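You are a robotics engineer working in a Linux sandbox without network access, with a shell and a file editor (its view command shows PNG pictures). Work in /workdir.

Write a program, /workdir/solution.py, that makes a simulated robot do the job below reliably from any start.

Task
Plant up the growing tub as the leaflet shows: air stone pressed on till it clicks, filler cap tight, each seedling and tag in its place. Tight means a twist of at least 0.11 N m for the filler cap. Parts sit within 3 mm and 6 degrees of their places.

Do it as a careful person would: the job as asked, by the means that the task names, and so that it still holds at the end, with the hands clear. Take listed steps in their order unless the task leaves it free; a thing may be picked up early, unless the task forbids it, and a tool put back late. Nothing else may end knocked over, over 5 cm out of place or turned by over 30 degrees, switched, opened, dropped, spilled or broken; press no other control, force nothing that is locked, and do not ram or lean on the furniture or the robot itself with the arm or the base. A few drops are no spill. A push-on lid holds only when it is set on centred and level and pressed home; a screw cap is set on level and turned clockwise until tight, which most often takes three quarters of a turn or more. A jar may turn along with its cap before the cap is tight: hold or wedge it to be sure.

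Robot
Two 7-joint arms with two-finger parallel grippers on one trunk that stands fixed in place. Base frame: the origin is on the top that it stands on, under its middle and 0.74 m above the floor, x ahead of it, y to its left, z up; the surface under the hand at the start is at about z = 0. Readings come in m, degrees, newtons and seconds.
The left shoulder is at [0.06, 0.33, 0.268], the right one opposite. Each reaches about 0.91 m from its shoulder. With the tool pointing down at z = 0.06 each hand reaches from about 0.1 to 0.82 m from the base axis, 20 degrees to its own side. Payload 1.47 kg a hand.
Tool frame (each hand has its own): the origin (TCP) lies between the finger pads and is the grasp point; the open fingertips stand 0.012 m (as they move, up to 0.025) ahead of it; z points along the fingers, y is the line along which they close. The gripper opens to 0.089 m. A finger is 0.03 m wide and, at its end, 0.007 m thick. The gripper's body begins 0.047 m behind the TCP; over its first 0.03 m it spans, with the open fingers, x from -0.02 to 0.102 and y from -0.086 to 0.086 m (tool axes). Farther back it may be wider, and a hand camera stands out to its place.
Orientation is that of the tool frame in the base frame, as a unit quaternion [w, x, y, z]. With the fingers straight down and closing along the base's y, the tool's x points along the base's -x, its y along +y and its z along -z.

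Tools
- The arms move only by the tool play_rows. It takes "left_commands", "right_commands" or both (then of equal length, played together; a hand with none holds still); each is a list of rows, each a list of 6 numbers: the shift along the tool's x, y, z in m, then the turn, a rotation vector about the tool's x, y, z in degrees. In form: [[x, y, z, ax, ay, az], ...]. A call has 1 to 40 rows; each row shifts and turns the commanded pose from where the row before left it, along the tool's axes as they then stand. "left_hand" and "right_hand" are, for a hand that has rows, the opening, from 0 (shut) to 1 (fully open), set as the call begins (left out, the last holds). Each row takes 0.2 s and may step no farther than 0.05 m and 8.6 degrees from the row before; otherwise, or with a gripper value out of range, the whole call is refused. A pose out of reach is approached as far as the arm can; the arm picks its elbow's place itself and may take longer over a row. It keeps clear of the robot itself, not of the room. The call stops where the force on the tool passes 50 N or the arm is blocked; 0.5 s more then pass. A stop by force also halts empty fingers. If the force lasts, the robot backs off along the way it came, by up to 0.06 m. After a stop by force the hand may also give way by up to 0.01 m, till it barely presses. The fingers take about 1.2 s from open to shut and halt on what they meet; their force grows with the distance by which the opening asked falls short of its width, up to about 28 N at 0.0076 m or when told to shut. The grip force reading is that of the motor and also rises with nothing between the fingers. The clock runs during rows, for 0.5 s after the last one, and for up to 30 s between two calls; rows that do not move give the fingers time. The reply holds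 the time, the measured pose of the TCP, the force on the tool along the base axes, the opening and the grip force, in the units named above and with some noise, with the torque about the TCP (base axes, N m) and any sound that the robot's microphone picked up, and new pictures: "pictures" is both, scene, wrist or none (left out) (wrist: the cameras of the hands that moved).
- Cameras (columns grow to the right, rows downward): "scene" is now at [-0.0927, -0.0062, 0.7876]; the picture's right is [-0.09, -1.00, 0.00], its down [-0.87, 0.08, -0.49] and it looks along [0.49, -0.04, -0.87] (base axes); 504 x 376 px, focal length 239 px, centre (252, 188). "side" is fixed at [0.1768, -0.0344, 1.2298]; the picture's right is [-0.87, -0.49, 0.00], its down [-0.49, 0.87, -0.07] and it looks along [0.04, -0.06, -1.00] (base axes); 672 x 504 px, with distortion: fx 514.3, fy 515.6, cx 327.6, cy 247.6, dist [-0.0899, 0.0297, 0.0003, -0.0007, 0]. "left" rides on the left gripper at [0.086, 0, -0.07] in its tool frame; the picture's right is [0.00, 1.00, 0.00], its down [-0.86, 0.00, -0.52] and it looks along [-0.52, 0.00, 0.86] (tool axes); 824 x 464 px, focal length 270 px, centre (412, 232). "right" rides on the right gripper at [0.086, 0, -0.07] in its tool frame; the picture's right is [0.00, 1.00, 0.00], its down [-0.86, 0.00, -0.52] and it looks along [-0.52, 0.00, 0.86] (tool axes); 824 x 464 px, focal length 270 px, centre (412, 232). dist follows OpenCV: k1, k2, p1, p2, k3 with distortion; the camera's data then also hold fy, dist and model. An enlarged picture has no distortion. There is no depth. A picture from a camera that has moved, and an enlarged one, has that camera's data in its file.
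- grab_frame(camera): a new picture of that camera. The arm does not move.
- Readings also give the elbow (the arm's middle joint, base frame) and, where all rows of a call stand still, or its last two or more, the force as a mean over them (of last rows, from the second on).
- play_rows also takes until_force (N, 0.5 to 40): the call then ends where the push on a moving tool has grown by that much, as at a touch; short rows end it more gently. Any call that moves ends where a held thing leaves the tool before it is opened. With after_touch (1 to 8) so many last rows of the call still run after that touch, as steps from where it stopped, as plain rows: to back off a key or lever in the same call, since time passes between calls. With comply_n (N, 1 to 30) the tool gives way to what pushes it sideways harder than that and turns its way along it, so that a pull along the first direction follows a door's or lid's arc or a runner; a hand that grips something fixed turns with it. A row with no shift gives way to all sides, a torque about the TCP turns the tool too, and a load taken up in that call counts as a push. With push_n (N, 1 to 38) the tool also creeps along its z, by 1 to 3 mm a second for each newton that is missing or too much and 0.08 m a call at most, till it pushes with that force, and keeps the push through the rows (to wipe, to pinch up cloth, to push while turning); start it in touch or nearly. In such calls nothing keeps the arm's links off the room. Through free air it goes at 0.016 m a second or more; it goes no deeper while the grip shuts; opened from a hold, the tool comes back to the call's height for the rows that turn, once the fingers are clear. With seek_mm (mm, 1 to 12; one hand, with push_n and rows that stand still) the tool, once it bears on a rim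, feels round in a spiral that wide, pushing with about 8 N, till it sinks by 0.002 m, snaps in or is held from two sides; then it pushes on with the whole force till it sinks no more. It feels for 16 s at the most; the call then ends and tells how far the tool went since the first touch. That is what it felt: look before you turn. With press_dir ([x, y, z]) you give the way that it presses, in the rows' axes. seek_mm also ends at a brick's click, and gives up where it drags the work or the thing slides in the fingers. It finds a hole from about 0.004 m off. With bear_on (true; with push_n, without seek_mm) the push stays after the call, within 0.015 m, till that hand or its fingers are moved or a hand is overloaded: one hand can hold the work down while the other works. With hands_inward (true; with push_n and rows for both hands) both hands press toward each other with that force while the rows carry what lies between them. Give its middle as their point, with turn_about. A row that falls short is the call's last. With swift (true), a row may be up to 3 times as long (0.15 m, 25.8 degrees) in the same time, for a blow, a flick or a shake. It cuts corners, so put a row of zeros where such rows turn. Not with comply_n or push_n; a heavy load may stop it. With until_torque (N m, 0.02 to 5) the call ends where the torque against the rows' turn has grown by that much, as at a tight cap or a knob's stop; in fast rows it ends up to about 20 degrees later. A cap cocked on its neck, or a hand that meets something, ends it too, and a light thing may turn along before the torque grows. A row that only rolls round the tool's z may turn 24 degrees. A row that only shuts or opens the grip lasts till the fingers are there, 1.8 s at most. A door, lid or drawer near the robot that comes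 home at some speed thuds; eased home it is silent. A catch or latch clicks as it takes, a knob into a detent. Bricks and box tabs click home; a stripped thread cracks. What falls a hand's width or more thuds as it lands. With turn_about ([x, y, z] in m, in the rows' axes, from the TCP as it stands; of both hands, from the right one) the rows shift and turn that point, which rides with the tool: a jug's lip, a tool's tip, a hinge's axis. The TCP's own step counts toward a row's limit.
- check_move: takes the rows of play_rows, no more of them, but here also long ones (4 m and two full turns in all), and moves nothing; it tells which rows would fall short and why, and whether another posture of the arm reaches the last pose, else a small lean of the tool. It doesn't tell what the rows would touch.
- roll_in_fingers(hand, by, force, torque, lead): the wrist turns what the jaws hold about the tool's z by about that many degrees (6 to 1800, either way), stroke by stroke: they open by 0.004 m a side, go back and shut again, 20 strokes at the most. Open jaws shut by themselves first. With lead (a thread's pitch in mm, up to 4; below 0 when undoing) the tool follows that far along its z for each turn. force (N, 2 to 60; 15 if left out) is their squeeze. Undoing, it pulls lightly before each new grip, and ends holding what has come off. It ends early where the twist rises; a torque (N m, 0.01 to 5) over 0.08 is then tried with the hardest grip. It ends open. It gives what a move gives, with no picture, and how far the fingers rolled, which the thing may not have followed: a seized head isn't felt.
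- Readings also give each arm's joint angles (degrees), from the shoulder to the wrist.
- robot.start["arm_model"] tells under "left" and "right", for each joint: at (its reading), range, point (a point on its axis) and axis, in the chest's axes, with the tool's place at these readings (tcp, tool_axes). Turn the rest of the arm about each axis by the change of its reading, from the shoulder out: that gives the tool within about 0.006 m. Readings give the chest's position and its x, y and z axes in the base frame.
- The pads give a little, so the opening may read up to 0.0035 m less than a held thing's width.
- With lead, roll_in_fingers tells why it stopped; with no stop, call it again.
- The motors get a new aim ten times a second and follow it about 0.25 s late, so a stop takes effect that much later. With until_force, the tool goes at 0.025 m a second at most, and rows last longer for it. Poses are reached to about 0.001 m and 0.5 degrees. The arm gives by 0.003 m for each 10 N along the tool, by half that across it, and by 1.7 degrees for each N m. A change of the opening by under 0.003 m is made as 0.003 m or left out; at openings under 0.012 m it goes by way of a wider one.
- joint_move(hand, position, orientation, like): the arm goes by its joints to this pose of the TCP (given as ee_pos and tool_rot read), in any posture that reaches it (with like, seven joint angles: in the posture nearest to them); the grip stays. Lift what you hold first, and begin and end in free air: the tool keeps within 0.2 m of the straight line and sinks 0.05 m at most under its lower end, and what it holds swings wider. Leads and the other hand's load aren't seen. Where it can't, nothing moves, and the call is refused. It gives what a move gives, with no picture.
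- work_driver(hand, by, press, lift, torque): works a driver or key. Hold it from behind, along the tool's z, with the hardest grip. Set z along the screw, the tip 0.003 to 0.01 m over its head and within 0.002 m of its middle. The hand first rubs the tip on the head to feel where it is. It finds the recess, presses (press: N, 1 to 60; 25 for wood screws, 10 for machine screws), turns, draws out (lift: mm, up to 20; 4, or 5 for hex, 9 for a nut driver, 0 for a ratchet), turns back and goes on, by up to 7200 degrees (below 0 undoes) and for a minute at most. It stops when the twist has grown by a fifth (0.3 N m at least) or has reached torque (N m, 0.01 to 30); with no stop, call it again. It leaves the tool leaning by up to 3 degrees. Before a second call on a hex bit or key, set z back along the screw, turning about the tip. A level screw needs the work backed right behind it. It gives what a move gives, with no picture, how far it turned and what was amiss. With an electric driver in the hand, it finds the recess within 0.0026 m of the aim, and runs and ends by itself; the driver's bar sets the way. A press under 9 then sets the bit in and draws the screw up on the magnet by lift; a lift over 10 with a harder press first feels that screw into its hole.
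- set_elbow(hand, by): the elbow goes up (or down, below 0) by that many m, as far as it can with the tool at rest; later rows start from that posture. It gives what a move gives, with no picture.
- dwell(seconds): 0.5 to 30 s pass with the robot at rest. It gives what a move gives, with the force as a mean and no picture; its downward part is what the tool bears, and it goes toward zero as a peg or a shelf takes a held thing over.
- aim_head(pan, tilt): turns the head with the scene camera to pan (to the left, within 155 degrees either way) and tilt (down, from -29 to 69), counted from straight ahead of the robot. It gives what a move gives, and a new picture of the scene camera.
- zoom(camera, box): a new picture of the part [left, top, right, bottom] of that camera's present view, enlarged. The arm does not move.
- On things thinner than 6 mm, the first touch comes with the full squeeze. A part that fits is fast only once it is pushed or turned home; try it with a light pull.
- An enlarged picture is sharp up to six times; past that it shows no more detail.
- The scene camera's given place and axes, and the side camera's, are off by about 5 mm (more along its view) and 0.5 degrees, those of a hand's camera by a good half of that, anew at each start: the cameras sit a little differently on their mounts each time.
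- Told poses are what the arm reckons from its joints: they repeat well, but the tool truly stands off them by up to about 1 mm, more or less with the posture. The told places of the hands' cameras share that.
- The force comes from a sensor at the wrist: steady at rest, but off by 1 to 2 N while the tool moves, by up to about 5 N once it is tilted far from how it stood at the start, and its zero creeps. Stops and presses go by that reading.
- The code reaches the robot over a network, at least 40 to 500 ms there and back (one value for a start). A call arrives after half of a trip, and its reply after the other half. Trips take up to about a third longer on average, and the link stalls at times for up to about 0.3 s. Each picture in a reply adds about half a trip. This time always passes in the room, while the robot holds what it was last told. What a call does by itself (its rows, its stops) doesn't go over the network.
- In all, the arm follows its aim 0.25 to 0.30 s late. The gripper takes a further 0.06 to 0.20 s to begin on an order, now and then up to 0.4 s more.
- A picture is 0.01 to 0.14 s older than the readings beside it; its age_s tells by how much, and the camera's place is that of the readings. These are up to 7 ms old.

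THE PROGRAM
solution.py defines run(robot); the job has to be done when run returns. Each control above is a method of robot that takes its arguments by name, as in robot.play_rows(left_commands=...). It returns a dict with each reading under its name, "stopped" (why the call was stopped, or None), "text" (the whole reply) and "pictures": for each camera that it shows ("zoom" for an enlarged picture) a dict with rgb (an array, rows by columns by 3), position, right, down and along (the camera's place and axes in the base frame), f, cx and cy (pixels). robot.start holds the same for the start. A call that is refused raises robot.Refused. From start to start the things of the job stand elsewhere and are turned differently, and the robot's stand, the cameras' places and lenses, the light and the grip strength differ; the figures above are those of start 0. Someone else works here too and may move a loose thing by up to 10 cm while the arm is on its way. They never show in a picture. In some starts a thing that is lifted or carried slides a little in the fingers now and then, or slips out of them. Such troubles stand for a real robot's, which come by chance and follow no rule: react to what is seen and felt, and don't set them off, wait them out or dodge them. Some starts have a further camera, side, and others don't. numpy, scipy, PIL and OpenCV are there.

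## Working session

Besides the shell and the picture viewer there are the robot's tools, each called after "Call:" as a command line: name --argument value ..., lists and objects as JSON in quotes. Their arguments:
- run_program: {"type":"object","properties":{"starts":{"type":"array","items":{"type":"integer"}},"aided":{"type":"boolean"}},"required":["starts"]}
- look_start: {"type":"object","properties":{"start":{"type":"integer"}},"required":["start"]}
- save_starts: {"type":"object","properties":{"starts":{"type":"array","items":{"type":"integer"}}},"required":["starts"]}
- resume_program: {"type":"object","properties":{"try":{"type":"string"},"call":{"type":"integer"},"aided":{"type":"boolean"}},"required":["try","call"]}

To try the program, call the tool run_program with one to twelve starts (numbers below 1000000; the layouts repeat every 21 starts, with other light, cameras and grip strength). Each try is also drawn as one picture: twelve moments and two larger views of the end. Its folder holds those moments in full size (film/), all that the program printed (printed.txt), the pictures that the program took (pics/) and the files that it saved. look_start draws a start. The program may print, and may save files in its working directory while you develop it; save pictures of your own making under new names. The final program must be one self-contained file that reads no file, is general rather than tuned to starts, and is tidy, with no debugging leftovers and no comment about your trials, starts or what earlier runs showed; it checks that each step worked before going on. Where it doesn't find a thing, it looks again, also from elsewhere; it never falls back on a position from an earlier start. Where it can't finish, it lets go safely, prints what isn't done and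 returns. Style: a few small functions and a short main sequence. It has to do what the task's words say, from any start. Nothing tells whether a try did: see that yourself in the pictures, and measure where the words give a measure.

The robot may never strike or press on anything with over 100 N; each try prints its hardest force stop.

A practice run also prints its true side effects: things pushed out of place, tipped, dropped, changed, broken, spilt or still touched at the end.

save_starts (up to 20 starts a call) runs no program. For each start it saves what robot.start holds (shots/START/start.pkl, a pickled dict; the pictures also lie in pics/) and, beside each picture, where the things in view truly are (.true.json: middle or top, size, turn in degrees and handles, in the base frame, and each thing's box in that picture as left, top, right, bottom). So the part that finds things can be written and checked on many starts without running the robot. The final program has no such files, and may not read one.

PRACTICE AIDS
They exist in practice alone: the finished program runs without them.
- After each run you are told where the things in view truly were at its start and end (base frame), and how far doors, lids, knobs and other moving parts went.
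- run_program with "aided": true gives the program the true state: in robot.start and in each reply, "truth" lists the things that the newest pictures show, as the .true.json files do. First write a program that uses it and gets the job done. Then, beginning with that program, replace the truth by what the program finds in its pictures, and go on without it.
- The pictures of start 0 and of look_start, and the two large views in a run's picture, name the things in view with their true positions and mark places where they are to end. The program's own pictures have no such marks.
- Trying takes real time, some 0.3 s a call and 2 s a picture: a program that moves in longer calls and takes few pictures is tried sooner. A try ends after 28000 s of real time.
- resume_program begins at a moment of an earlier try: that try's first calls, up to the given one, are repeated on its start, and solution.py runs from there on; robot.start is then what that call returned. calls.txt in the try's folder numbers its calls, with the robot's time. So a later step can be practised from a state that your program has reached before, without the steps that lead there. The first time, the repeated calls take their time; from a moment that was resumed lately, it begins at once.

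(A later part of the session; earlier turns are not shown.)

```bash
cd /workdir; wc -l src/*.py; cat src/a_head.py src/b_kinds.py src/c_arm.py
```

```text
  133 src/a_head.py
  126 src/b_kinds.py
  173 src/c_arm.py
  146 src/d_view.py
  135 src/e_room.py
  127 src/f_plan.py
  244 src/g_find.py
  225 src/h_steps.py
 1309 total
"""Plant up the growing tub: air stone, lid, filler cap, net pots, seedlings and tags.

Lengths are in metres, angles in degrees, and poses are 4 x 4 matrices in the base frame.
"""
import itertools
import warnings
from collections import Counter
from contextlib import suppress
from dataclasses import dataclass, replace

import cv2
import numpy as np
from numpy.linalg import inv, norm
from scipy.linalg import null_space
from scipy.optimize import least_squares
from scipy.spatial.transform import Rotation


class Setback(Exception):
    """A step did not work out as planned."""


class Refusal(Setback):
    """The robot would not make a move."""


# ---------------------------------------------------------------- geometry

def pose(x=0.0, y=0.0, z=0.0, yaw=0.0, pitch=0.0, roll=0.0):
    T = np.eye(4)
    T[:3, :3] = Rotation.from_euler("ZYX", [yaw, pitch, roll], degrees=True).as_matrix()
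    T[:3, 3] = x, y, z
    return T


def moved(T, points):
    return points @ np.swapaxes(T[..., :3, :3], -1, -2) + T[..., None, :3, 3]


def at_height(T, z):
    T = T.copy()
    T[..., 2, 3] = z
    return T


def unit(vectors):
    return vectors / norm(vectors, axis=-1, keepdims=True).clip(1e-12)


def heading(vector):
    return np.degrees(np.arctan2(vector[..., 1], vector[..., 0]))


def wrapped(angle, period=360):
    return (angle + period / 2) % period - period / 2


def apart(A, B):
    """Distance between two poses, seen from above."""
    return norm(A[:2, 3] - B[:2, 3])


def tilt(T):
    return np.degrees(np.arccos(np.clip(T[2, 2], -1, 1)))


def ring(radius, z, x=0.0, y=0.0, count=40):
    a = np.linspace(0, 2 * np.pi, count, endpoint=False)
    return np.c_[x + radius * np.cos(a), y + radius * np.sin(a), np.full(count, z)]


def slab(half_x, half_y, *heights, x=0.0, y=0.0):
    corners = itertools.product((x - half_x, x + half_x), (y - half_y, y + half_y), heights)
    return np.array(list(corners))


def block(T, half_x, half_y, top, radius=0.0, x=0.0, y=0.0):
    """An upright obstacle: a rectangle in the frame T, grown by a radius."""
    centre = (T @ pose(x, y))[:3, 3]
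    return [centre[0], centre[1], np.radians(heading(T[:3, 0])), half_x, half_y, radius, centre[2] + top]


def clearance(centres, radii, blocks):
    """Least distance from each set of spheres to the blocks."""
    x, y, turn, half_x, half_y, radius, top = np.array(blocks, np.float32).T
    c = centres.astype(np.float32)[..., None]
    dx, dy = c[..., 0, :] - x, c[..., 1, :] - y
    u = np.abs(dx * np.cos(turn) + dy * np.sin(turn)) - half_x
    v = np.abs(dy * np.cos(turn) - dx * np.sin(turn)) - half_y
    side = np.hypot(u.clip(0), v.clip(0)) + np.maximum(u, v).clip(None, 0) - radius
    above = c[..., 2, :] - top
    distance = np.hypot(side.clip(0), above.clip(0)) + np.maximum(side, above).clip(None, 0)
    return (distance.min(-1) - radii).min(-1)


def spacing(centres, radii, other_centres, other_radii):
    """Least distance between two sets of spheres, for each posture."""
    return (norm(centres[:, :, None] - other_centres[:, None], axis=-1) - other_radii - radii[:, None]).min((1, 2))


def ground_gap(places, blocks):
    """How far each place is from the nearest block, seen from above."""
    return clearance(places[:, None] * [1, 1, 0] - [0, 0, 1], 0, blocks)


def silhouette(body, eye, count):
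    """Points spread along the outline that an eye sees of a body of convex pieces, and their tangents."""
    pieces = body.reshape(-1, *body.shape[-2:])
    back = unit(unit(eye - pieces).mean((0, 1)))
    across = null_space([back])[:, 0]

    def flat(points):
        return (points - eye) @ np.c_[across, np.cross(back, across)] / ((eye - points) @ back)[:, None]

    hulls = [piece[cv2.convexHull(np.float32(flat(piece)), returnPoints=False)[:, 0]] for piece in pieces]
    corners, sides = np.vstack(hulls), np.vstack([np.roll(hull, -1, 0) - hull for hull in hulls])
    ends = np.cumsum(norm(sides, axis=1))
    way = (np.arange(count) + 0.5) / count * ends[-1]
    side = np.searchsorted(ends, way)
    tangents = unit(sides[side])
    points = corners[side] + sides[side] - tangents * (ends[side] - way)[:, None]
    bare = np.ones(count, bool)
    for hull in hulls:
        inward = unit(np.cross(hull - eye, hull - np.roll(hull, -1, 0)))
        bare &= ((points - eye) @ inward.T).min(1) < 1e-4
    return points[bare], tangents[bare]


def rim(shape, width, count=24):
    """Pairs of points just inside and just outside a shape's outline."""
    places, tangents = silhouette(shape, np.array([0, 0, 99]), count)
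    outward = width * np.cross(tangents, [0, 0, 1])
    return np.stack([places - outward, places + outward], 1)


# ---------------------------------------------------------------- the parts

@dataclass(eq=False)
class Kind:
    """What is known of a part, in its own frame (origin under its middle).

    mark: how to spot it from above: hue, height, contrast and the point pairs that show it.
    outlines: convex bodies, each with the hue in which it stands out.
    solids: the arguments of block() that cover it.
    yaws: the turns in which it looks different.
    width, grip_height: where the fingertips take it.
    rests: the tilts at which it can come to rest.
    sign: what tells its ends apart: a hue, points that show it and points that don't.
    """
    name: str
    mark: tuple
    outlines: list
    solids: list
    yaws: tuple = (0,)
    width: float = 0.0
    grip_height: float = 0.0
    rests: tuple = (0,)
    sign: tuple = None

    @property
    def round(self):
        return len(self.yaws) == 1

    @property
    def height(self):
        return max(solid[2] for solid in self.solids)

    @property
    def radius(self):
        return norm(self.outlines[0][0][..., :2], axis=-1).max()


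def turned(*profile):
    return np.vstack([ring(radius, z) for radius, z in profile])


CORNERS = list(itertools.product((1, -1), (1, -1)))
HOLES = [(0.066 * i, 0.043 * j) for i, j in CORNERS]
SLOTS = [(0.122 * i, 0.043 * j) for i, j in CORNERS]
HALF_TURN = tuple(range(0, 180, 4))
FRONT = rim(slab(0.21, 0.025, 0, y=0.017), 0.009, 48)
PLUG = [(turned((0.0145, 0.0043), (0.0172, 0.0442)), "dark")]
BLADE = [(np.array([slab(0.007, 0.0011, 0, 0.038), slab(0.015, 0.0011, 0.038, 0.068)]), None)]

TUB = Kind("tub", ("blue", 0.07, 0.25, rim(slab(0.147, 0.092, 0), 0.015, 36)),
           [(slab(0.145, 0.09, 0, 0.084), "blue"), (turned((0.0112, 0.006), (0.0112, 0.018)), "pale")],
           [(0.145, 0.09, 0.003)] + [(0.145, 0.003, 0.085, 0, 0, y) for y in (-0.087, 0.087)]
           + [(0.003, 0.09, 0.085, 0, x, 0) for x in (-0.142, 0.142)], HALF_TURN)
LID = Kind("lid", ("bright", 0.015, 0.3, np.vstack([rim(slab(0.145, 0.09, 0), 0.007, 28)]
                                                   + [rim(ring(0.0223, 0, *hole), -0.007, 4) for hole in HOLES])),
           [(slab(0.145, 0.09, 0.014), "bright")] + [(ring(0.0223, 0.014, *hole), "dark") for hole in HOLES]
           + [(slab(0.0075, 0.0016, 0.029, x=x, y=y), "dark") for x, y in SLOTS],
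           [(0.145, 0.09, 0), (0, 0, 0.04, 0.016)], HALF_TURN, 0.032, 0.02)
LEAFLET = Kind("leaflet", ("pale", 0.015, 0.2, FRONT[FRONT[:, 1, 1] < 0.04]),
               [(np.vstack([slab(0.21, 0, 0.004), slab(0.21, 0, 0.264, y=0.15)]), None)],
               [(0.212, 0.095 - y / 2, 1.73 * y + 0.035, 0, 0, 0.095 + y / 2) for y in np.arange(0, 0.15, 0.017)],
               tuple(range(-110, -69, 2)))
HOLDER = Kind("tag holder", ("bright", 0.015, 0.2, rim(slab(0.095, 0.0215, 0), 0.006, 32)),
              [(slab(0.095, 0.0215, 0.012), "bright")], [(0.095, 0.0215, 0.028)], HALF_TURN)
STONE = Kind("air stone", ("blue", 0.015, 0.5, rim(ring(0.0155, 0), 0.007)),
             [(turned((0.0144, 0), (0.0144, 0.028), (0.009, 0.031)), "blue")], [(0, 0, 0.03, 0.015)],
             (0,), 0.0285, 0.012, (0, 90, 180), ("dark", ring(0.002, 0), ring(0.009, 0)))
CAP = Kind("filler cap", ("red", 0.015, 0.6, rim(ring(0.02, 0), 0.006)),
           [(turned((0.0197, 0.001), (0.0197, 0.0185)), "red")], [(0, 0, 0.018, 0.02)],
           (0,), 0.0396, 0.005, (0, 90, 180), ("dark", ring(0.014, 0), ring(0.018, 0)))
POT = Kind("net pot", ("dark", 0.03, 0.6, rim(ring(0.027, 0), 0.007)),
           [(np.array([turned((0.0165, 0), (0.022, 0.027)), turned((0.0256, 0.027), (0.0256, 0.0368))]), "dark")],
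           [(0, 0, 0.036, 0.026)], (0,), 0.049, 0.027, (0, 74, 180))
GREEN, PURPLE = (Kind(f"{colour} seedling", (colour, 0.07, 0.17, rim(ring(0.018, 0), 0.011)), PLUG,
                      [(0, 0, 0.078, 0.019)], (0,), 0.0336, 0.032, (0, 86),
                      (colour, turned((0.009, 0.066), (0.009, 0.074)), ring(0.005, 0.02)))
                 for colour in ("green", "purple"))
ORANGE, WHITE = TAGS = [Kind(f"{colour} tag", (name,), BLADE, [(0.015, 0.002, 0.068)], HALF_TURN, 0.0023, 0.048, (90,))
                        for colour, name in (("orange", "red"), ("white", "bright"))]


def resting(kind):
    """For each way in which a part can rest: the kind with the mark that it then has, and its pose over the ground."""
    for angle in kind.rests:
        tipped = pose(pitch=angle) @ pose(yaw=90 * (kind in TAGS))
        points = moved(tipped, kind.outlines[0][0]).reshape(-1, 3)
        frame = pose(*-points.mean(0)[:2], -points[:, 2].min()) @ tipped
        body, name = moved(frame, kind.outlines[0][0]), kind.outlines[0][1] or kind.mark[0]
        fallen = replace(kind, mark=(name, body[..., 2].mean(), 0.45, rim(body, 0.005)),
                         yaws=range(0, 360, 15) if angle < 180 else (0,))
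        yield (fallen, frame) if angle else (kind, pose())


@dataclass(eq=False)
class Thing:
    """A part in the room, or a seat for one, placed relative to the thing that carries it."""
    kind: Kind
    offset: np.ndarray
    base: "Thing" = None
    away: bool = False

    @property
    def pose(self):
        return self.base.pose @ self.offset if self.base else self.offset

    @property
    def middle(self):
        return (self.pose @ pose(z=self.kind.height / 2))[:3, 3]

    @property
    def upright(self):
        return tilt(self.pose) < 1

    def spun(self, turn):
        """The same, turned about the vertical through its middle; for what nothing carries."""
        return replace(self, offset=pose(*self.middle, turn) @ pose(*-self.middle) @ self.offset)

    def fills(self, seat):
        off = self.middle - seat.middle
        return self.kind is seat.kind and not self.away and tilt(self.pose) < 6 and norm(off) < 0.004 and off[2] < 0.0015

    def blocks(self):
        sunk = self.kind is POT and self.base
        return [] if self.away or sunk else [block(self.pose, *solid) for solid in self.kind.solids]


# ---------------------------------------------------------------- arms

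FULL_GAP = 0.089
HOVER = 0.25
TUCKED = ([-35, 0, 125, 0, 90], [-10, 0, 95, 0, 95])
EASY_RANGE = np.array([[-170, -110, -170, 15, -170, -90, -160], [170, 110, 170, 184, 170, 170, 160]])
STILL = [0.0] * 6
HAND_BODY = [(0.045, 0, -0.04, 0.016), (0.086, 0, -0.07, 0.027), (0.068, 0, -0.105, 0.03), (0.04, 0, -0.14, 0.035),
             (0, 0, -0.14, 0.05)]


def tip_length(gap):
    """How far the fingertips stand ahead of the grasp point."""
    return np.sqrt(0.055 ** 2 - (gap / 2 - 0.01) ** 2) - 0.03


def finger_spheres(gap):
    """Rows of x, y, z and radius that cover the fingers, in the tool frame."""
    tip, half = tip_length(gap), gap / 2
    finger = [(x, half + 0.004, tip - 0.004, 0.005) for x in (-0.011, 0, 0.011)]
    finger += [(x, half + 0.007, tip - back, 0.009) for x in (-0.008, 0.008) for back in (0.017, 0.031)]
    finger += [(0, half + 0.008, tip - 0.05, 0.019), (0, half + 0.028, tip - 0.077, 0.026), (0, 0.035, -0.1, 0.042)]
    return np.array(finger + [(x, -y, z, r) for x, y, z, r in finger])


class Arm:
    """One arm: its kinematics, its latest readings and its basic moves."""

    def __init__(self, robot, side, readings):
        self.robot, self.side, self.readings = robot, side, readings
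        model, chest = robot.start["arm_model"][side], np.array(robot.start["chest position"])
        self.zero, self.limits = np.array(model["at"]), np.array(model["range"])
        self.points = np.array(model["point"]) + chest
        self.axes = np.array(model["axis"]) / norm(model["axis"], axis=1)[:, None]
        self.home = pose(*(model["tcp"] + chest))
        self.home[:3, :3] = Rotation.from_matrix(np.array(model["tool_axes"]).T).as_matrix()
        self.foot = pose(*self.points[0, :2])
        self.inward = -np.sign(self.foot[1, 3])
        self.rest = self.read("joint angles")
        self.links = self.cover_links()
        self.mount, self.grey, self.load, self.snags, self.clicked = np.zeros(6), np.zeros(3), [], [], False

    def cover_links(self):
        """For each link up to the wrist, rows of x, y, z and radius at the model's posture."""
        _, shoulder, top, elbow, _, wrist, flange = self.points
        up, out, bend = top - shoulder, -self.inward * self.axes, self.home[:3, 2]
        back = self.axes[4] * (self.axes[4] @ (elbow - wrist))
        links = [[(shoulder, 0.06)],
                 [(shoulder + share * up - 0.07 * out[1], 0.056) for share in (0, 0.17, 0.34)]
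                 + [(shoulder + share * up, 0.056) for share in (0.45, 0.62, 0.8)],
                 [(elbow, 0.058), (shoulder + 0.92 * up, 0.056)],
                 [(elbow + 0.068 * out[3], 0.067), ((elbow + wrist + 0.8 * back) / 2 + 0.068 * out[3], 0.06)]
                 + [(wrist + 0.8 * back + 0.05 * out[3], 0.054)] + [(wrist + share * back, 0.052) for share in (0.75, 0.6, 0.45)],
                 [(wrist + share * back + side * out[5], 0.044) for share, side in ((0.35, 0.045), (0.18, 0.07), (0, 0.068))],
                 [(wrist, 0.056), (flange - 0.125 * bend, 0.052), (flange - 0.07 * bend, 0.052), (flange - 0.02 * bend, 0.052)]]
        return [np.array([[*centre, radius] for centre, radius in link]) for link in links]

    def read(self, name):
        return np.array(self.readings[f"{self.side}_{name}"], float)

    @property
    def tool(self):
        T = pose(*self.read("ee_pos"))
        T[:3, :3] = Rotation.from_quat(np.roll(self.read("tool_rot"), -1)).as_matrix()
        return T

    def frames(self, Q):
        """How each link has moved from the model's posture, for rows of joint angles."""
        turns = np.tile(np.eye(4), (7, len(Q), 1, 1))
        for turn, point, axis, angle in zip(turns, self.points, self.axes, (Q - self.zero).T):
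            turn[:, :3, :3] = Rotation.from_rotvec(angle[:, None] * axis, degrees=True).as_matrix()
            turn[:, :3, 3] = point - turn[:, :3, :3] @ point
        return np.array(list(itertools.accumulate(turns, np.matmul)))

    def forward(self, q):
        return self.frames(q[None])[6, 0] @ self.home

    def inverse(self, goals, Q):
        """Joint angles near Q for the goal poses, and whether each is reached."""
        for _ in range(25):
            frames = self.frames(Q).swapaxes(0, 1)
            T, axes = frames[:, 6] @ self.home, (frames[..., :3, :3] @ self.axes[..., None])[..., 0]
            places = moved(frames, self.points[:, None])[:, :, 0]
            turn = Rotation.from_matrix(goals[:, :3, :3] @ T[:, :3, :3].transpose(0, 2, 1)).as_rotvec()
            error = np.hstack([goals[:, :3, 3] - T[:, :3, 3], 0.3 * turn])
            J = np.concatenate([np.cross(axes, T[:, None, :3, 3] - places), 0.3 * axes], 2)
            damped = J.transpose(0, 2, 1) @ J + 1e-4 * np.eye(6)
            step = np.degrees(J @ np.linalg.solve(damped, error[..., None]))[..., 0]
            step /= np.maximum(1, np.abs(step).max(1) / 20)[:, None]
            Q = np.clip(Q + step, self.limits[:, 0] + 3, self.limits[:, 1] - 3)
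        return Q, norm(error, axis=1) < 0.001

    def guess(self, goals, swing):
        """Elbow-up joint angles to start a search from, with the elbow swung aside."""
        bearing = heading(goals[:, :3, 3] - self.foot[:3, 3])
        Q = np.tile([0.0, -30, 0, 140, 0, 70, 0], (len(goals), 1))
        Q[:, 0] = self.axes[0, 2] * bearing + swing
        Q[:, 2] -= swing
        Q[:, 6] = self.axes[0, 2] * wrapped(bearing - 90 - heading(goals[:, :3, 1]))
        return Q

    def spheres(self, Q, gap, load=()):
        """Spheres that cover the links, then the hand and a load: centres, radii, count of links."""
        frames, hand = self.frames(Q), np.vstack([finger_spheres(gap), HAND_BODY, *load])
        frames[6] = frames[6] @ self.home
        centres = [moved(frame, rows[:, :3]) for frame, rows in zip(frames, self.links + [hand])]
        radii = np.vstack(self.links + [hand])[:, 3]
        return np.concatenate(centres, 1), radii, len(radii) - len(hand)

    def call(self, control, **arguments):
        try:
            reply = getattr(self.robot, control)(**arguments)
        except self.robot.Refused as refusal:
            raise Refusal(f"the {self.side} arm refused a move: {refusal}") from refusal
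        self.readings.update(reply)
        self.clicked |= "heard: snap" in reply["text"]
        if "left the tool" in str(reply.get("stopped")):
            raise Setback(f"something slipped out of the {self.side} hand")
        return reply

    def play(self, rows, gap=None, **options):
        if gap is not None:
            options[f"{self.side}_hand"] = float(np.clip(gap / FULL_GAP, 0, 1))
        return self.call("play_rows", **{f"{self.side}_commands": rows}, **options)

    def slide(self, goal, step=0.04, **options):
        """Move the tool on a straight line."""
        start = self.tool
        shift = goal[:3, 3] - start[:3, 3]
        turn = Rotation.from_matrix(start[:3, :3].T @ goal[:3, :3]).as_rotvec(degrees=True)
        count = int(np.clip(np.ceil(max(norm(shift) / step, norm(turn) / 8)), 1, 39))
        frames = start[:3, :3] @ Rotation.from_rotvec(np.outer(np.arange(count), turn / count), True).as_matrix()
        rows = [[*map(float, R.T @ shift / count), *map(float, turn / count)] for R in frames]
        return self.play(rows + [STILL], **options)

    def lower(self, goal, gap=None, force=4, step=0.01):
        """Line up over a goal, then sink till it is reached or touched. Returns the height left."""
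        self.slide(at_height(goal, self.tool[2, 3]), gap=gap)
        self.slide(goal, step, until_force=force)
        return self.tool[2, 3] - goal[2, 3]

    def reach(self, goal, gap=None):
        """Sink to a goal in free air. A place where that fails is shunned from then on."""
        if self.lower(goal, gap) > 0.003:
            self.snags.append(goal)
            raise Setback(f"something is in the way of the {self.side} hand")

    def rise(self):
        """Go straight up to the height for travelling, gently at first."""
        for height, step in ((min(HOVER, self.tool[2, 3] + 0.03), 0.006), (HOVER, 0.025)):
            if height > self.tool[2, 3] + 0.002:
                self.slide(at_height(self.tool, height), step)

    def press(self, force, rows, **options):
        """Push straight down for the time of so many rows."""
        self.play([STILL] * rows, push_n=force, press_dir=(-self.tool[2, :3]).tolist(), **options)

    def let_go(self, gap):
        self.load = []
        if self.read("finger_gap") < gap:
            self.play([STILL] * 2, gap=gap)
        self.rise()

    def swing(self, q):
        """Move by the joints to a posture."""
        T = self.forward(q)
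        quaternion = np.roll(Rotation.from_matrix(T[:3, :3]).as_quat(), 1)
        reply = self.call("joint_move", hand=self.side, position=T[:3, 3].tolist(),
                          orientation=quaternion.tolist(), like=q.tolist())
        if reply["stopped"]:
            raise Setback(f"the {self.side} arm was stopped on its way")
```

```bash
cd /workdir; cat src/d_view.py src/e_room.py
```

```text
# ---------------------------------------------------------------- pictures

class View:
    """One picture of a hand camera, and how far away the robot itself blocks each pixel."""

    def __init__(self, arm, picture, spheres):
        self.arm, self.tool = arm, arm.tool
        self.told = pose(*picture["position"])
        self.told[:3, :3] = np.array([picture["right"], picture["down"], picture["along"]]).T
        self.focal, self.centre = picture["f"], np.array([picture["cx"], picture["cy"]]) - 0.5
        height, width = picture["rgb"].shape[:2]
        pixels = np.stack(np.meshgrid(np.arange(1.5, width, 4), np.arange(1.5, height, 4)), -1)
        rays = np.dstack([(pixels - self.centre) / self.focal, np.ones(pixels.shape[:2])])
        centres = moved(inv(self.camera()), spheres[:, :3])
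        along = unit(rays) @ centres.T
        pierced = ((centres ** 2).sum(1) - along ** 2 < (spheres[:, 3] + 0.002) ** 2) & (along > 0)
        cover = cv2.resize(np.where(pierced, along, 9).min(2), (width, height), interpolation=cv2.INTER_NEAREST)
        rgb = cv2.GaussianBlur(picture["rgb"].astype(np.float32), (0, 0), 0.8)
        self.layers = np.dstack([np.log(rgb + 8), cover]).astype(np.float32)

    def camera(self, mount=None):
        return self.told @ pose(*(self.arm.mount if mount is None else mount))

    def project(self, points, mount=None):
        camera = self.camera(mount)
        local = (points - camera[:3, 3]) @ camera[:3, :3]
        return local[..., :2] / local[..., 2:].clip(1e-3) * self.focal + self.centre

    def colours(self, points, nudge=0.0):
        """Log colours, relative to the bench's grey, for a 2-D array of points; NaN where unseen."""
        u, v = np.moveaxis(self.project(points) + nudge, -1, 0).astype(np.float32)
        seen = cv2.remap(self.layers, u, v, cv2.INTER_LINEAR, borderValue=(np.nan,) * 4)
        open_view = seen[..., 3] > norm(points - self.told[:3, 3], axis=-1) - 0.04
        return np.where(open_view[..., None], seen[..., :3] - self.arm.grey, np.nan)


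HUES = {
    "bright": lambda r, g, b: (r + g + b) / 3,
    "dark": lambda r, g, b: -(r + g + b) / 3,
    "blue": lambda r, g, b: b - r,
    "pale": lambda r, g, b: r + g - b,
    "red": lambda r, g, b: r - np.maximum(g, b),
    "green": lambda r, g, b: g - np.maximum(r, b),
    "purple": lambda r, g, b: np.minimum(r, b) - g,
}


def hue(name, colours):
    return HUES[name](*np.moveaxis(colours, -1, 0))


def grid(centre, half_x, half_y, z, step=0.003):
    xs, ys = (c + np.arange(-half, half + step / 2, step) for c, half in zip(centre, (half_x, half_y)))
    return np.stack(np.meshgrid(xs, ys, [z], indexing="ij"), -1)[:, :, 0]


def mosaic(views, points):
    """The colours that the steeper views agree on."""
    layers = []
    for view in views:
        ray = points - view.told[:3, 3]
        steep = np.hypot(ray[..., 0], ray[..., 1]) < -1.2 * ray[..., 2]
        layers.append(np.where(steep[..., None], view.colours(points), np.nan))
    layers = np.sort(layers, axis=0)
    count = np.isfinite(layers).sum(0, keepdims=True)
    return sum(np.take_along_axis(layers, i.clip(0), 0)[0] for i in ((count - 1) // 2, count // 2)) / 2


def candidates(kind, views, centre, half_x, half_y, z, step=0.003):
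    """Poses at which the kind's mark shows in an area, best first, with their scores."""
    name, level, contrast, pairs = kind.mark
    points = grid(centre, half_x, half_y, z + level, step)
    image = np.pad(hue(name, mosaic(views, points)).astype(np.float32) / contrast, 90, constant_values=np.nan)
    rows, columns = points.shape[:2]
    best, best_yaw = np.full((rows, columns), -1.0), np.zeros((rows, columns))
    for yaw in kind.yaws:
        total, seen = np.zeros((2, rows, columns), np.float32)
        for pair in np.rint(moved(pose(yaw=yaw), pairs) / step).astype(int) + 90:
            inner, outer = (image[i:i + rows, j:j + columns] for i, j, _ in pair)
            rise = np.clip(inner - outer, -1, 1)
            total += np.where(np.isfinite(rise), rise, 0)
            seen += np.isfinite(rise)
        score = total / np.maximum(seen, 0.7 * len(pairs))
        best_yaw[score > best] = yaw
        best = np.maximum(best, score)
    best = cv2.GaussianBlur(best, (0, 0), 0.7)
    peaks = np.argwhere((best >= cv2.dilate(best, np.ones((11, 11)))) & (best > 0.25))
    found = [(best[i, j], pose(*points[i, j, :2], z, best_yaw[i, j])) for i, j in peaks]
    return sorted(found, key=lambda entry: -entry[0])


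def edges(view, body, name, reach):
    """Find the edges near a body's outline: outline points, pixels found, normals, pixel size."""
    count = int(np.clip(norm(np.ptp(body.reshape(-1, 3), axis=0)) / 0.0007, 24, 120))
    points, tangents = silhouette(body, view.camera()[:3, 3], count)
    pixel = norm(points - view.told[:3, 3], axis=1).min() / view.focal
    pixels = view.project(points)
    normals = unit(view.project(points + 1e-4 * tangents) - pixels)[:, ::-1] * [-1, 1]
    span = np.clip(np.ceil(reach / pixel), 2, 60)
    offsets = np.arange(-span - 2, span + 2.1, 0.5)
    colours = view.colours(points[:, None], offsets[:, None] * normals[:, None])
    seen = np.isfinite(colours).all((1, 2))
    steps = colours[seen, 1:-7] - colours[seen, 7:-1]
    slope = hue(name, steps) if name else norm(steps, axis=2)
    peak = (slope * (1 - 0.3 * (offsets[4:-4] / span) ** 2)).argmax(1)
    light = np.exp(2 * np.take_along_axis(colours[seen], (peak[:, None] + np.arange(9))[..., None], 1))
    gains = (np.diff(light, axis=1) * (light[:, -1:] - light[:, :1])).sum(2).clip(1e-12)
    shift = offsets[peak] + gains @ np.arange(0.25, 4, 0.5) / gains.sum(1)
    shift[slope.max(1) < 0.1] = 99
    return points[seen], pixels[seen] + shift[:, None] * normals[seen], normals[seen], pixel


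def fit(views, outlines, T, spread, reach=0.008, axes=None, calibrate=None):
    """Adjust a pose, within its spread along some axes, until the outlines lie on the pictures' edges.

    Returns the pose and, for each view, the share of the outlines that was found.
    With calibrate, the mount of that arm's camera is adjusted as well.
    """
    if axes is None:
        axes = pose(*moved(T, outlines[0][0]).reshape(-1, 3).mean(0))
    scale = np.r_[spread, [0.003] * 3 + [0.4] * 3 if calibrate else [0] * 6]
    free, first, x = scale > 0, inv(axes) @ T, np.zeros(12)
    for reach in reach * np.array([1, 0.6, 0.3, 0.15, 0.1]):
        found = [(view, *edges(view, moved(T, body), name, reach)) for view in views for body, name in outlines]
        found = [(view, moved(inv(T), points), pixels, normals, max(1, 0.0003 / pixel, reach / pixel / 4))
                 for view, points, pixels, normals, pixel in found]

        def misfit(values):
            x[free] = values * scale[free]
            T = axes @ pose(*x[:6]) @ first
            return np.concatenate([((view.project(moved(T, points), x[6:] if calibrate else None) - pixels) * normals).sum(1) / noise
                                   for view, points, pixels, normals, noise in found])

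        def cost(values):
            error = misfit(values)
            return np.r_[np.sign(error) * np.sqrt(np.log1p(error ** 2)), values]

        error = misfit(least_squares(cost, x[free] / scale[free], max_nfev=12).x)
        T = axes @ pose(*x[:6]) @ first
        if calibrate:
            calibrate.mount = x[6:].copy()
    hits = np.split(np.abs(error) < 1.5, np.cumsum([len(entry[1]) for entry in found])[:-1])
    shares = np.reshape([hit.mean() if len(hit) > 10 else np.nan for hit in hits], (len(views), -1))
    return T, np.nan_to_num(np.nanmean(shares, 1))


# ---------------------------------------------------------------- the room

def bench_end(view):
    """Where the grey bench gives way to the warm floor, on the robot's right."""
    points = grid((0.5, -0.675), 0.2, 0.325, 0, 0.004)
    colours = view.colours(points)
    warmth = np.where(colours.max(2) > np.log(33), -hue("blue", colours), np.nan)
    fall = np.nan_to_num(np.clip(warmth[:, :-4] - warmth[:, 4:], -0.25, 0.25)).mean(0)
    return points[0, fall.argmax() + 2, 1]


class Room:
    """The arms, the things and the free space between them. One arm works while the other rests."""

    def __init__(self, robot):
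        readings = dict(robot.start)
        self.arms = [Arm(robot, side, readings) for side in ("left", "right")]
        self.end = bench_end(self.view(self.arms[1], robot.start["pictures"]["right"]))
        self.fixtures = [block(pose(0, self.end - 0.565), 2, 0.5, 2), block(pose(0.2, self.end - 0.135), 0.07, 0.1, 2),
                         block(pose(-0.08), 0.03, 0, 1, 0.05), block(pose(-0.02), 0.06, 0, 0.08, 0.045),
                         block(pose(0.36, self.end + 1.62), 0.12, 0.5, 0.11),
                         block(pose(0.62, self.end + 1.8), 0.12, 0.5, 0.27)]
        self.fixtures += [block(arm.foot, 0, 0, 0.015, 0.066) for arm in self.arms]
        self.bench = (0.32, self.end + 0.56), 0.39, 0.58
        self.things, self.job, self.stands = [], [], []
        self.explored, self.rounds = False, itertools.count()

    def other(self, arm):
        return self.arms[arm is self.arms[0]]

    def all(self, *kinds):
        return [thing for thing in self.things if thing.kind in kinds]

    def blocks(self, without=None):
        if not self.explored:
            return self.fixtures + [block(pose(0.6), 0.1, 1, 0.27), block(pose(), 2, 2, 0.15)]
        return self.fixtures + [solid for thing in self.things if thing is not without for solid in thing.blocks()]

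    def ground(self, kind, place):
        """The height at which a part comes to rest at a place: on the bench, the tub or the lid."""
        tops = {TUB: 0.084} if kind is LID else {TUB: 0.006, LID: 0.014}
        return max([0] + [thing.pose[2, 3] + tops[thing.kind] for thing in self.all(*tops)
                          if (np.abs(moved(inv(thing.pose), place[None])[0, :2]) < (0.145, 0.09)).all()])

    def vacant(self, thing):
        """The seats and stands that a thing fits into and that no other thing takes."""
        others = [other for other in self.things if other.kind.outlines is thing.kind.outlines and other is not thing]
        return [replace(seat, kind=thing.kind) for seat in self.job + self.stands
                if seat.kind.outlines is thing.kind.outlines and all(apart(seat.pose, o.pose) > 0.015 for o in others)]

    def view(self, arm, picture):
        other = self.other(arm)
        centres, radii, _ = other.spheres(other.read("joint angles")[None], other.read("finger_gap"))
        fingers = finger_spheres(arm.read("finger_gap"))
        columns = [(*a.foot[:2, 3], z, 0.05) for a in self.arms for z in np.arange(0.03, 0.25, 0.05)]
        return View(arm, picture, np.vstack([np.c_[centres[0], radii], columns,
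                                             np.c_[moved(arm.tool, fingers[:, :3]), fingers[:, 3]]]))

    def look(self, arm):
        return self.view(arm, arm.call("grab_frame", camera=arm.side)["pictures"][arm.side])

    def margin(self, arm, Q, gap, without=None, load=()):
        """The free space around the arm in each posture: to the room, the other arm, itself and the bench."""
        centres, radii, links = arm.spheres(Q, gap, load)
        other = self.other(arm)
        theirs, their_radii, _ = other.spheres(other.rest[None], FULL_GAP)
        columns = [block(arm.foot, 0, 0, 0.34, 0.06), block(other.foot, 0, 0, 0.25, 0.052)]
        upper, wrist, lowest = slice(7), slice(links - 4, None), centres[..., 2] - radii
        margins = [clearance(centres, radii, self.blocks(without)),
                   spacing(centres, radii, theirs, their_radii) - 0.06,
                   spacing(centres[:, wrist], radii[wrist], centres[:, upper], radii[upper]),
                   clearance(centres[:, links:], radii[links:].clip(0.025), columns),
                   lowest[:, radii > 0.02].min(1) - 0.004]
        return np.where(lowest.min(1) > -0.002, np.min(margins, 0), -1)

    def route(self, arm, goal, refused):
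        """The postures on a free way to a goal, drawing the hand in between if need be."""
        start, gap = arm.read("joint angles"), arm.read("finger_gap")
        vias = [np.r_[turn, tuck, roll] for tuck in (*TUCKED, start[1:6], goal[1:6])
                for turn in (start[0], goal[0], 25) for roll in (start[6], goal[6])]
        needed = min(self.margin(arm, np.array([start, goal]), gap, load=arm.load).min(), 0.015) - 0.004
        best, best_route = -1, None
        for route in ([*stops, goal] for count in range(3) for stops in itertools.permutations(vias, count)):
            legs = np.stack([[start] + route[:-1], route], 1)
            moves = np.ptp(legs, axis=1).max(1) > 2
            if not refused or all(moves) and all(np.abs(legs - leg).max((1, 2)).min() > 5 for leg in refused):
                margin = self.margin(arm, np.vstack([np.linspace(*leg, 24) for leg in legs]), gap, load=arm.load).min()
                if margin > best + 0.001:
                    best, best_route = margin, route
                if best > needed:
                    break
        if best < min(needed, -0.004):
            raise Setback(f"there is no free way for the {arm.side} arm")
        return best_route

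    def travel(self, arm, goal):
        """Go to a posture, by another way if the robot refuses one. A goal that fails is shunned from then on."""
        self.rest(self.other(arm))
        refused = []
        arm.snags.append(arm.forward(goal))
        for _ in range(4):
            try:
                for posture in self.route(arm, goal, refused):
                    arm.swing(posture)
                return arm.snags.pop()
            except Refusal:
                refused.append(np.array([arm.read("joint angles"), posture]))
        raise Setback(f"the {arm.side} arm finds no way there")

    def rest(self, arm):
        if np.abs(arm.read("joint angles") - arm.rest).max() > 5:
            self.travel(arm, arm.rest)

    def lookouts(self, arm, bearings):
        """High postures that look down on the bench at these bearings, counted inward."""
        postures = []
        for bearing in bearings:
            goals = np.array([arm.foot @ pose(yaw=bearing * arm.inward) @ pose(reach, 0, 0.43, 0, -lean, 180)
                              for reach, lean in ((0.38, 20), (0.42, 10), (0.46, 0))])
            Q, reached = arm.inverse(goals, arm.guess(goals, 0))
            postures += list(Q[reached & (self.margin(arm, Q, FULL_GAP) > 0.01)][:1])
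        return postures

    def make_way(self):
        """Raise both hands and give each arm a resting place at its own side."""
        for arm in self.arms:
            raised = arm.tool
            raised[1:3, 3] = np.maximum(raised[1:3, 3], [self.end + 0.1, 0.38])
            arm.slide(raised)
            arm.rest = arm.read("joint angles")
        for arm in self.arms:
            arm.rest = self.lookouts(arm, range(-50, 30, 10))[0]
            self.rest(arm)
```

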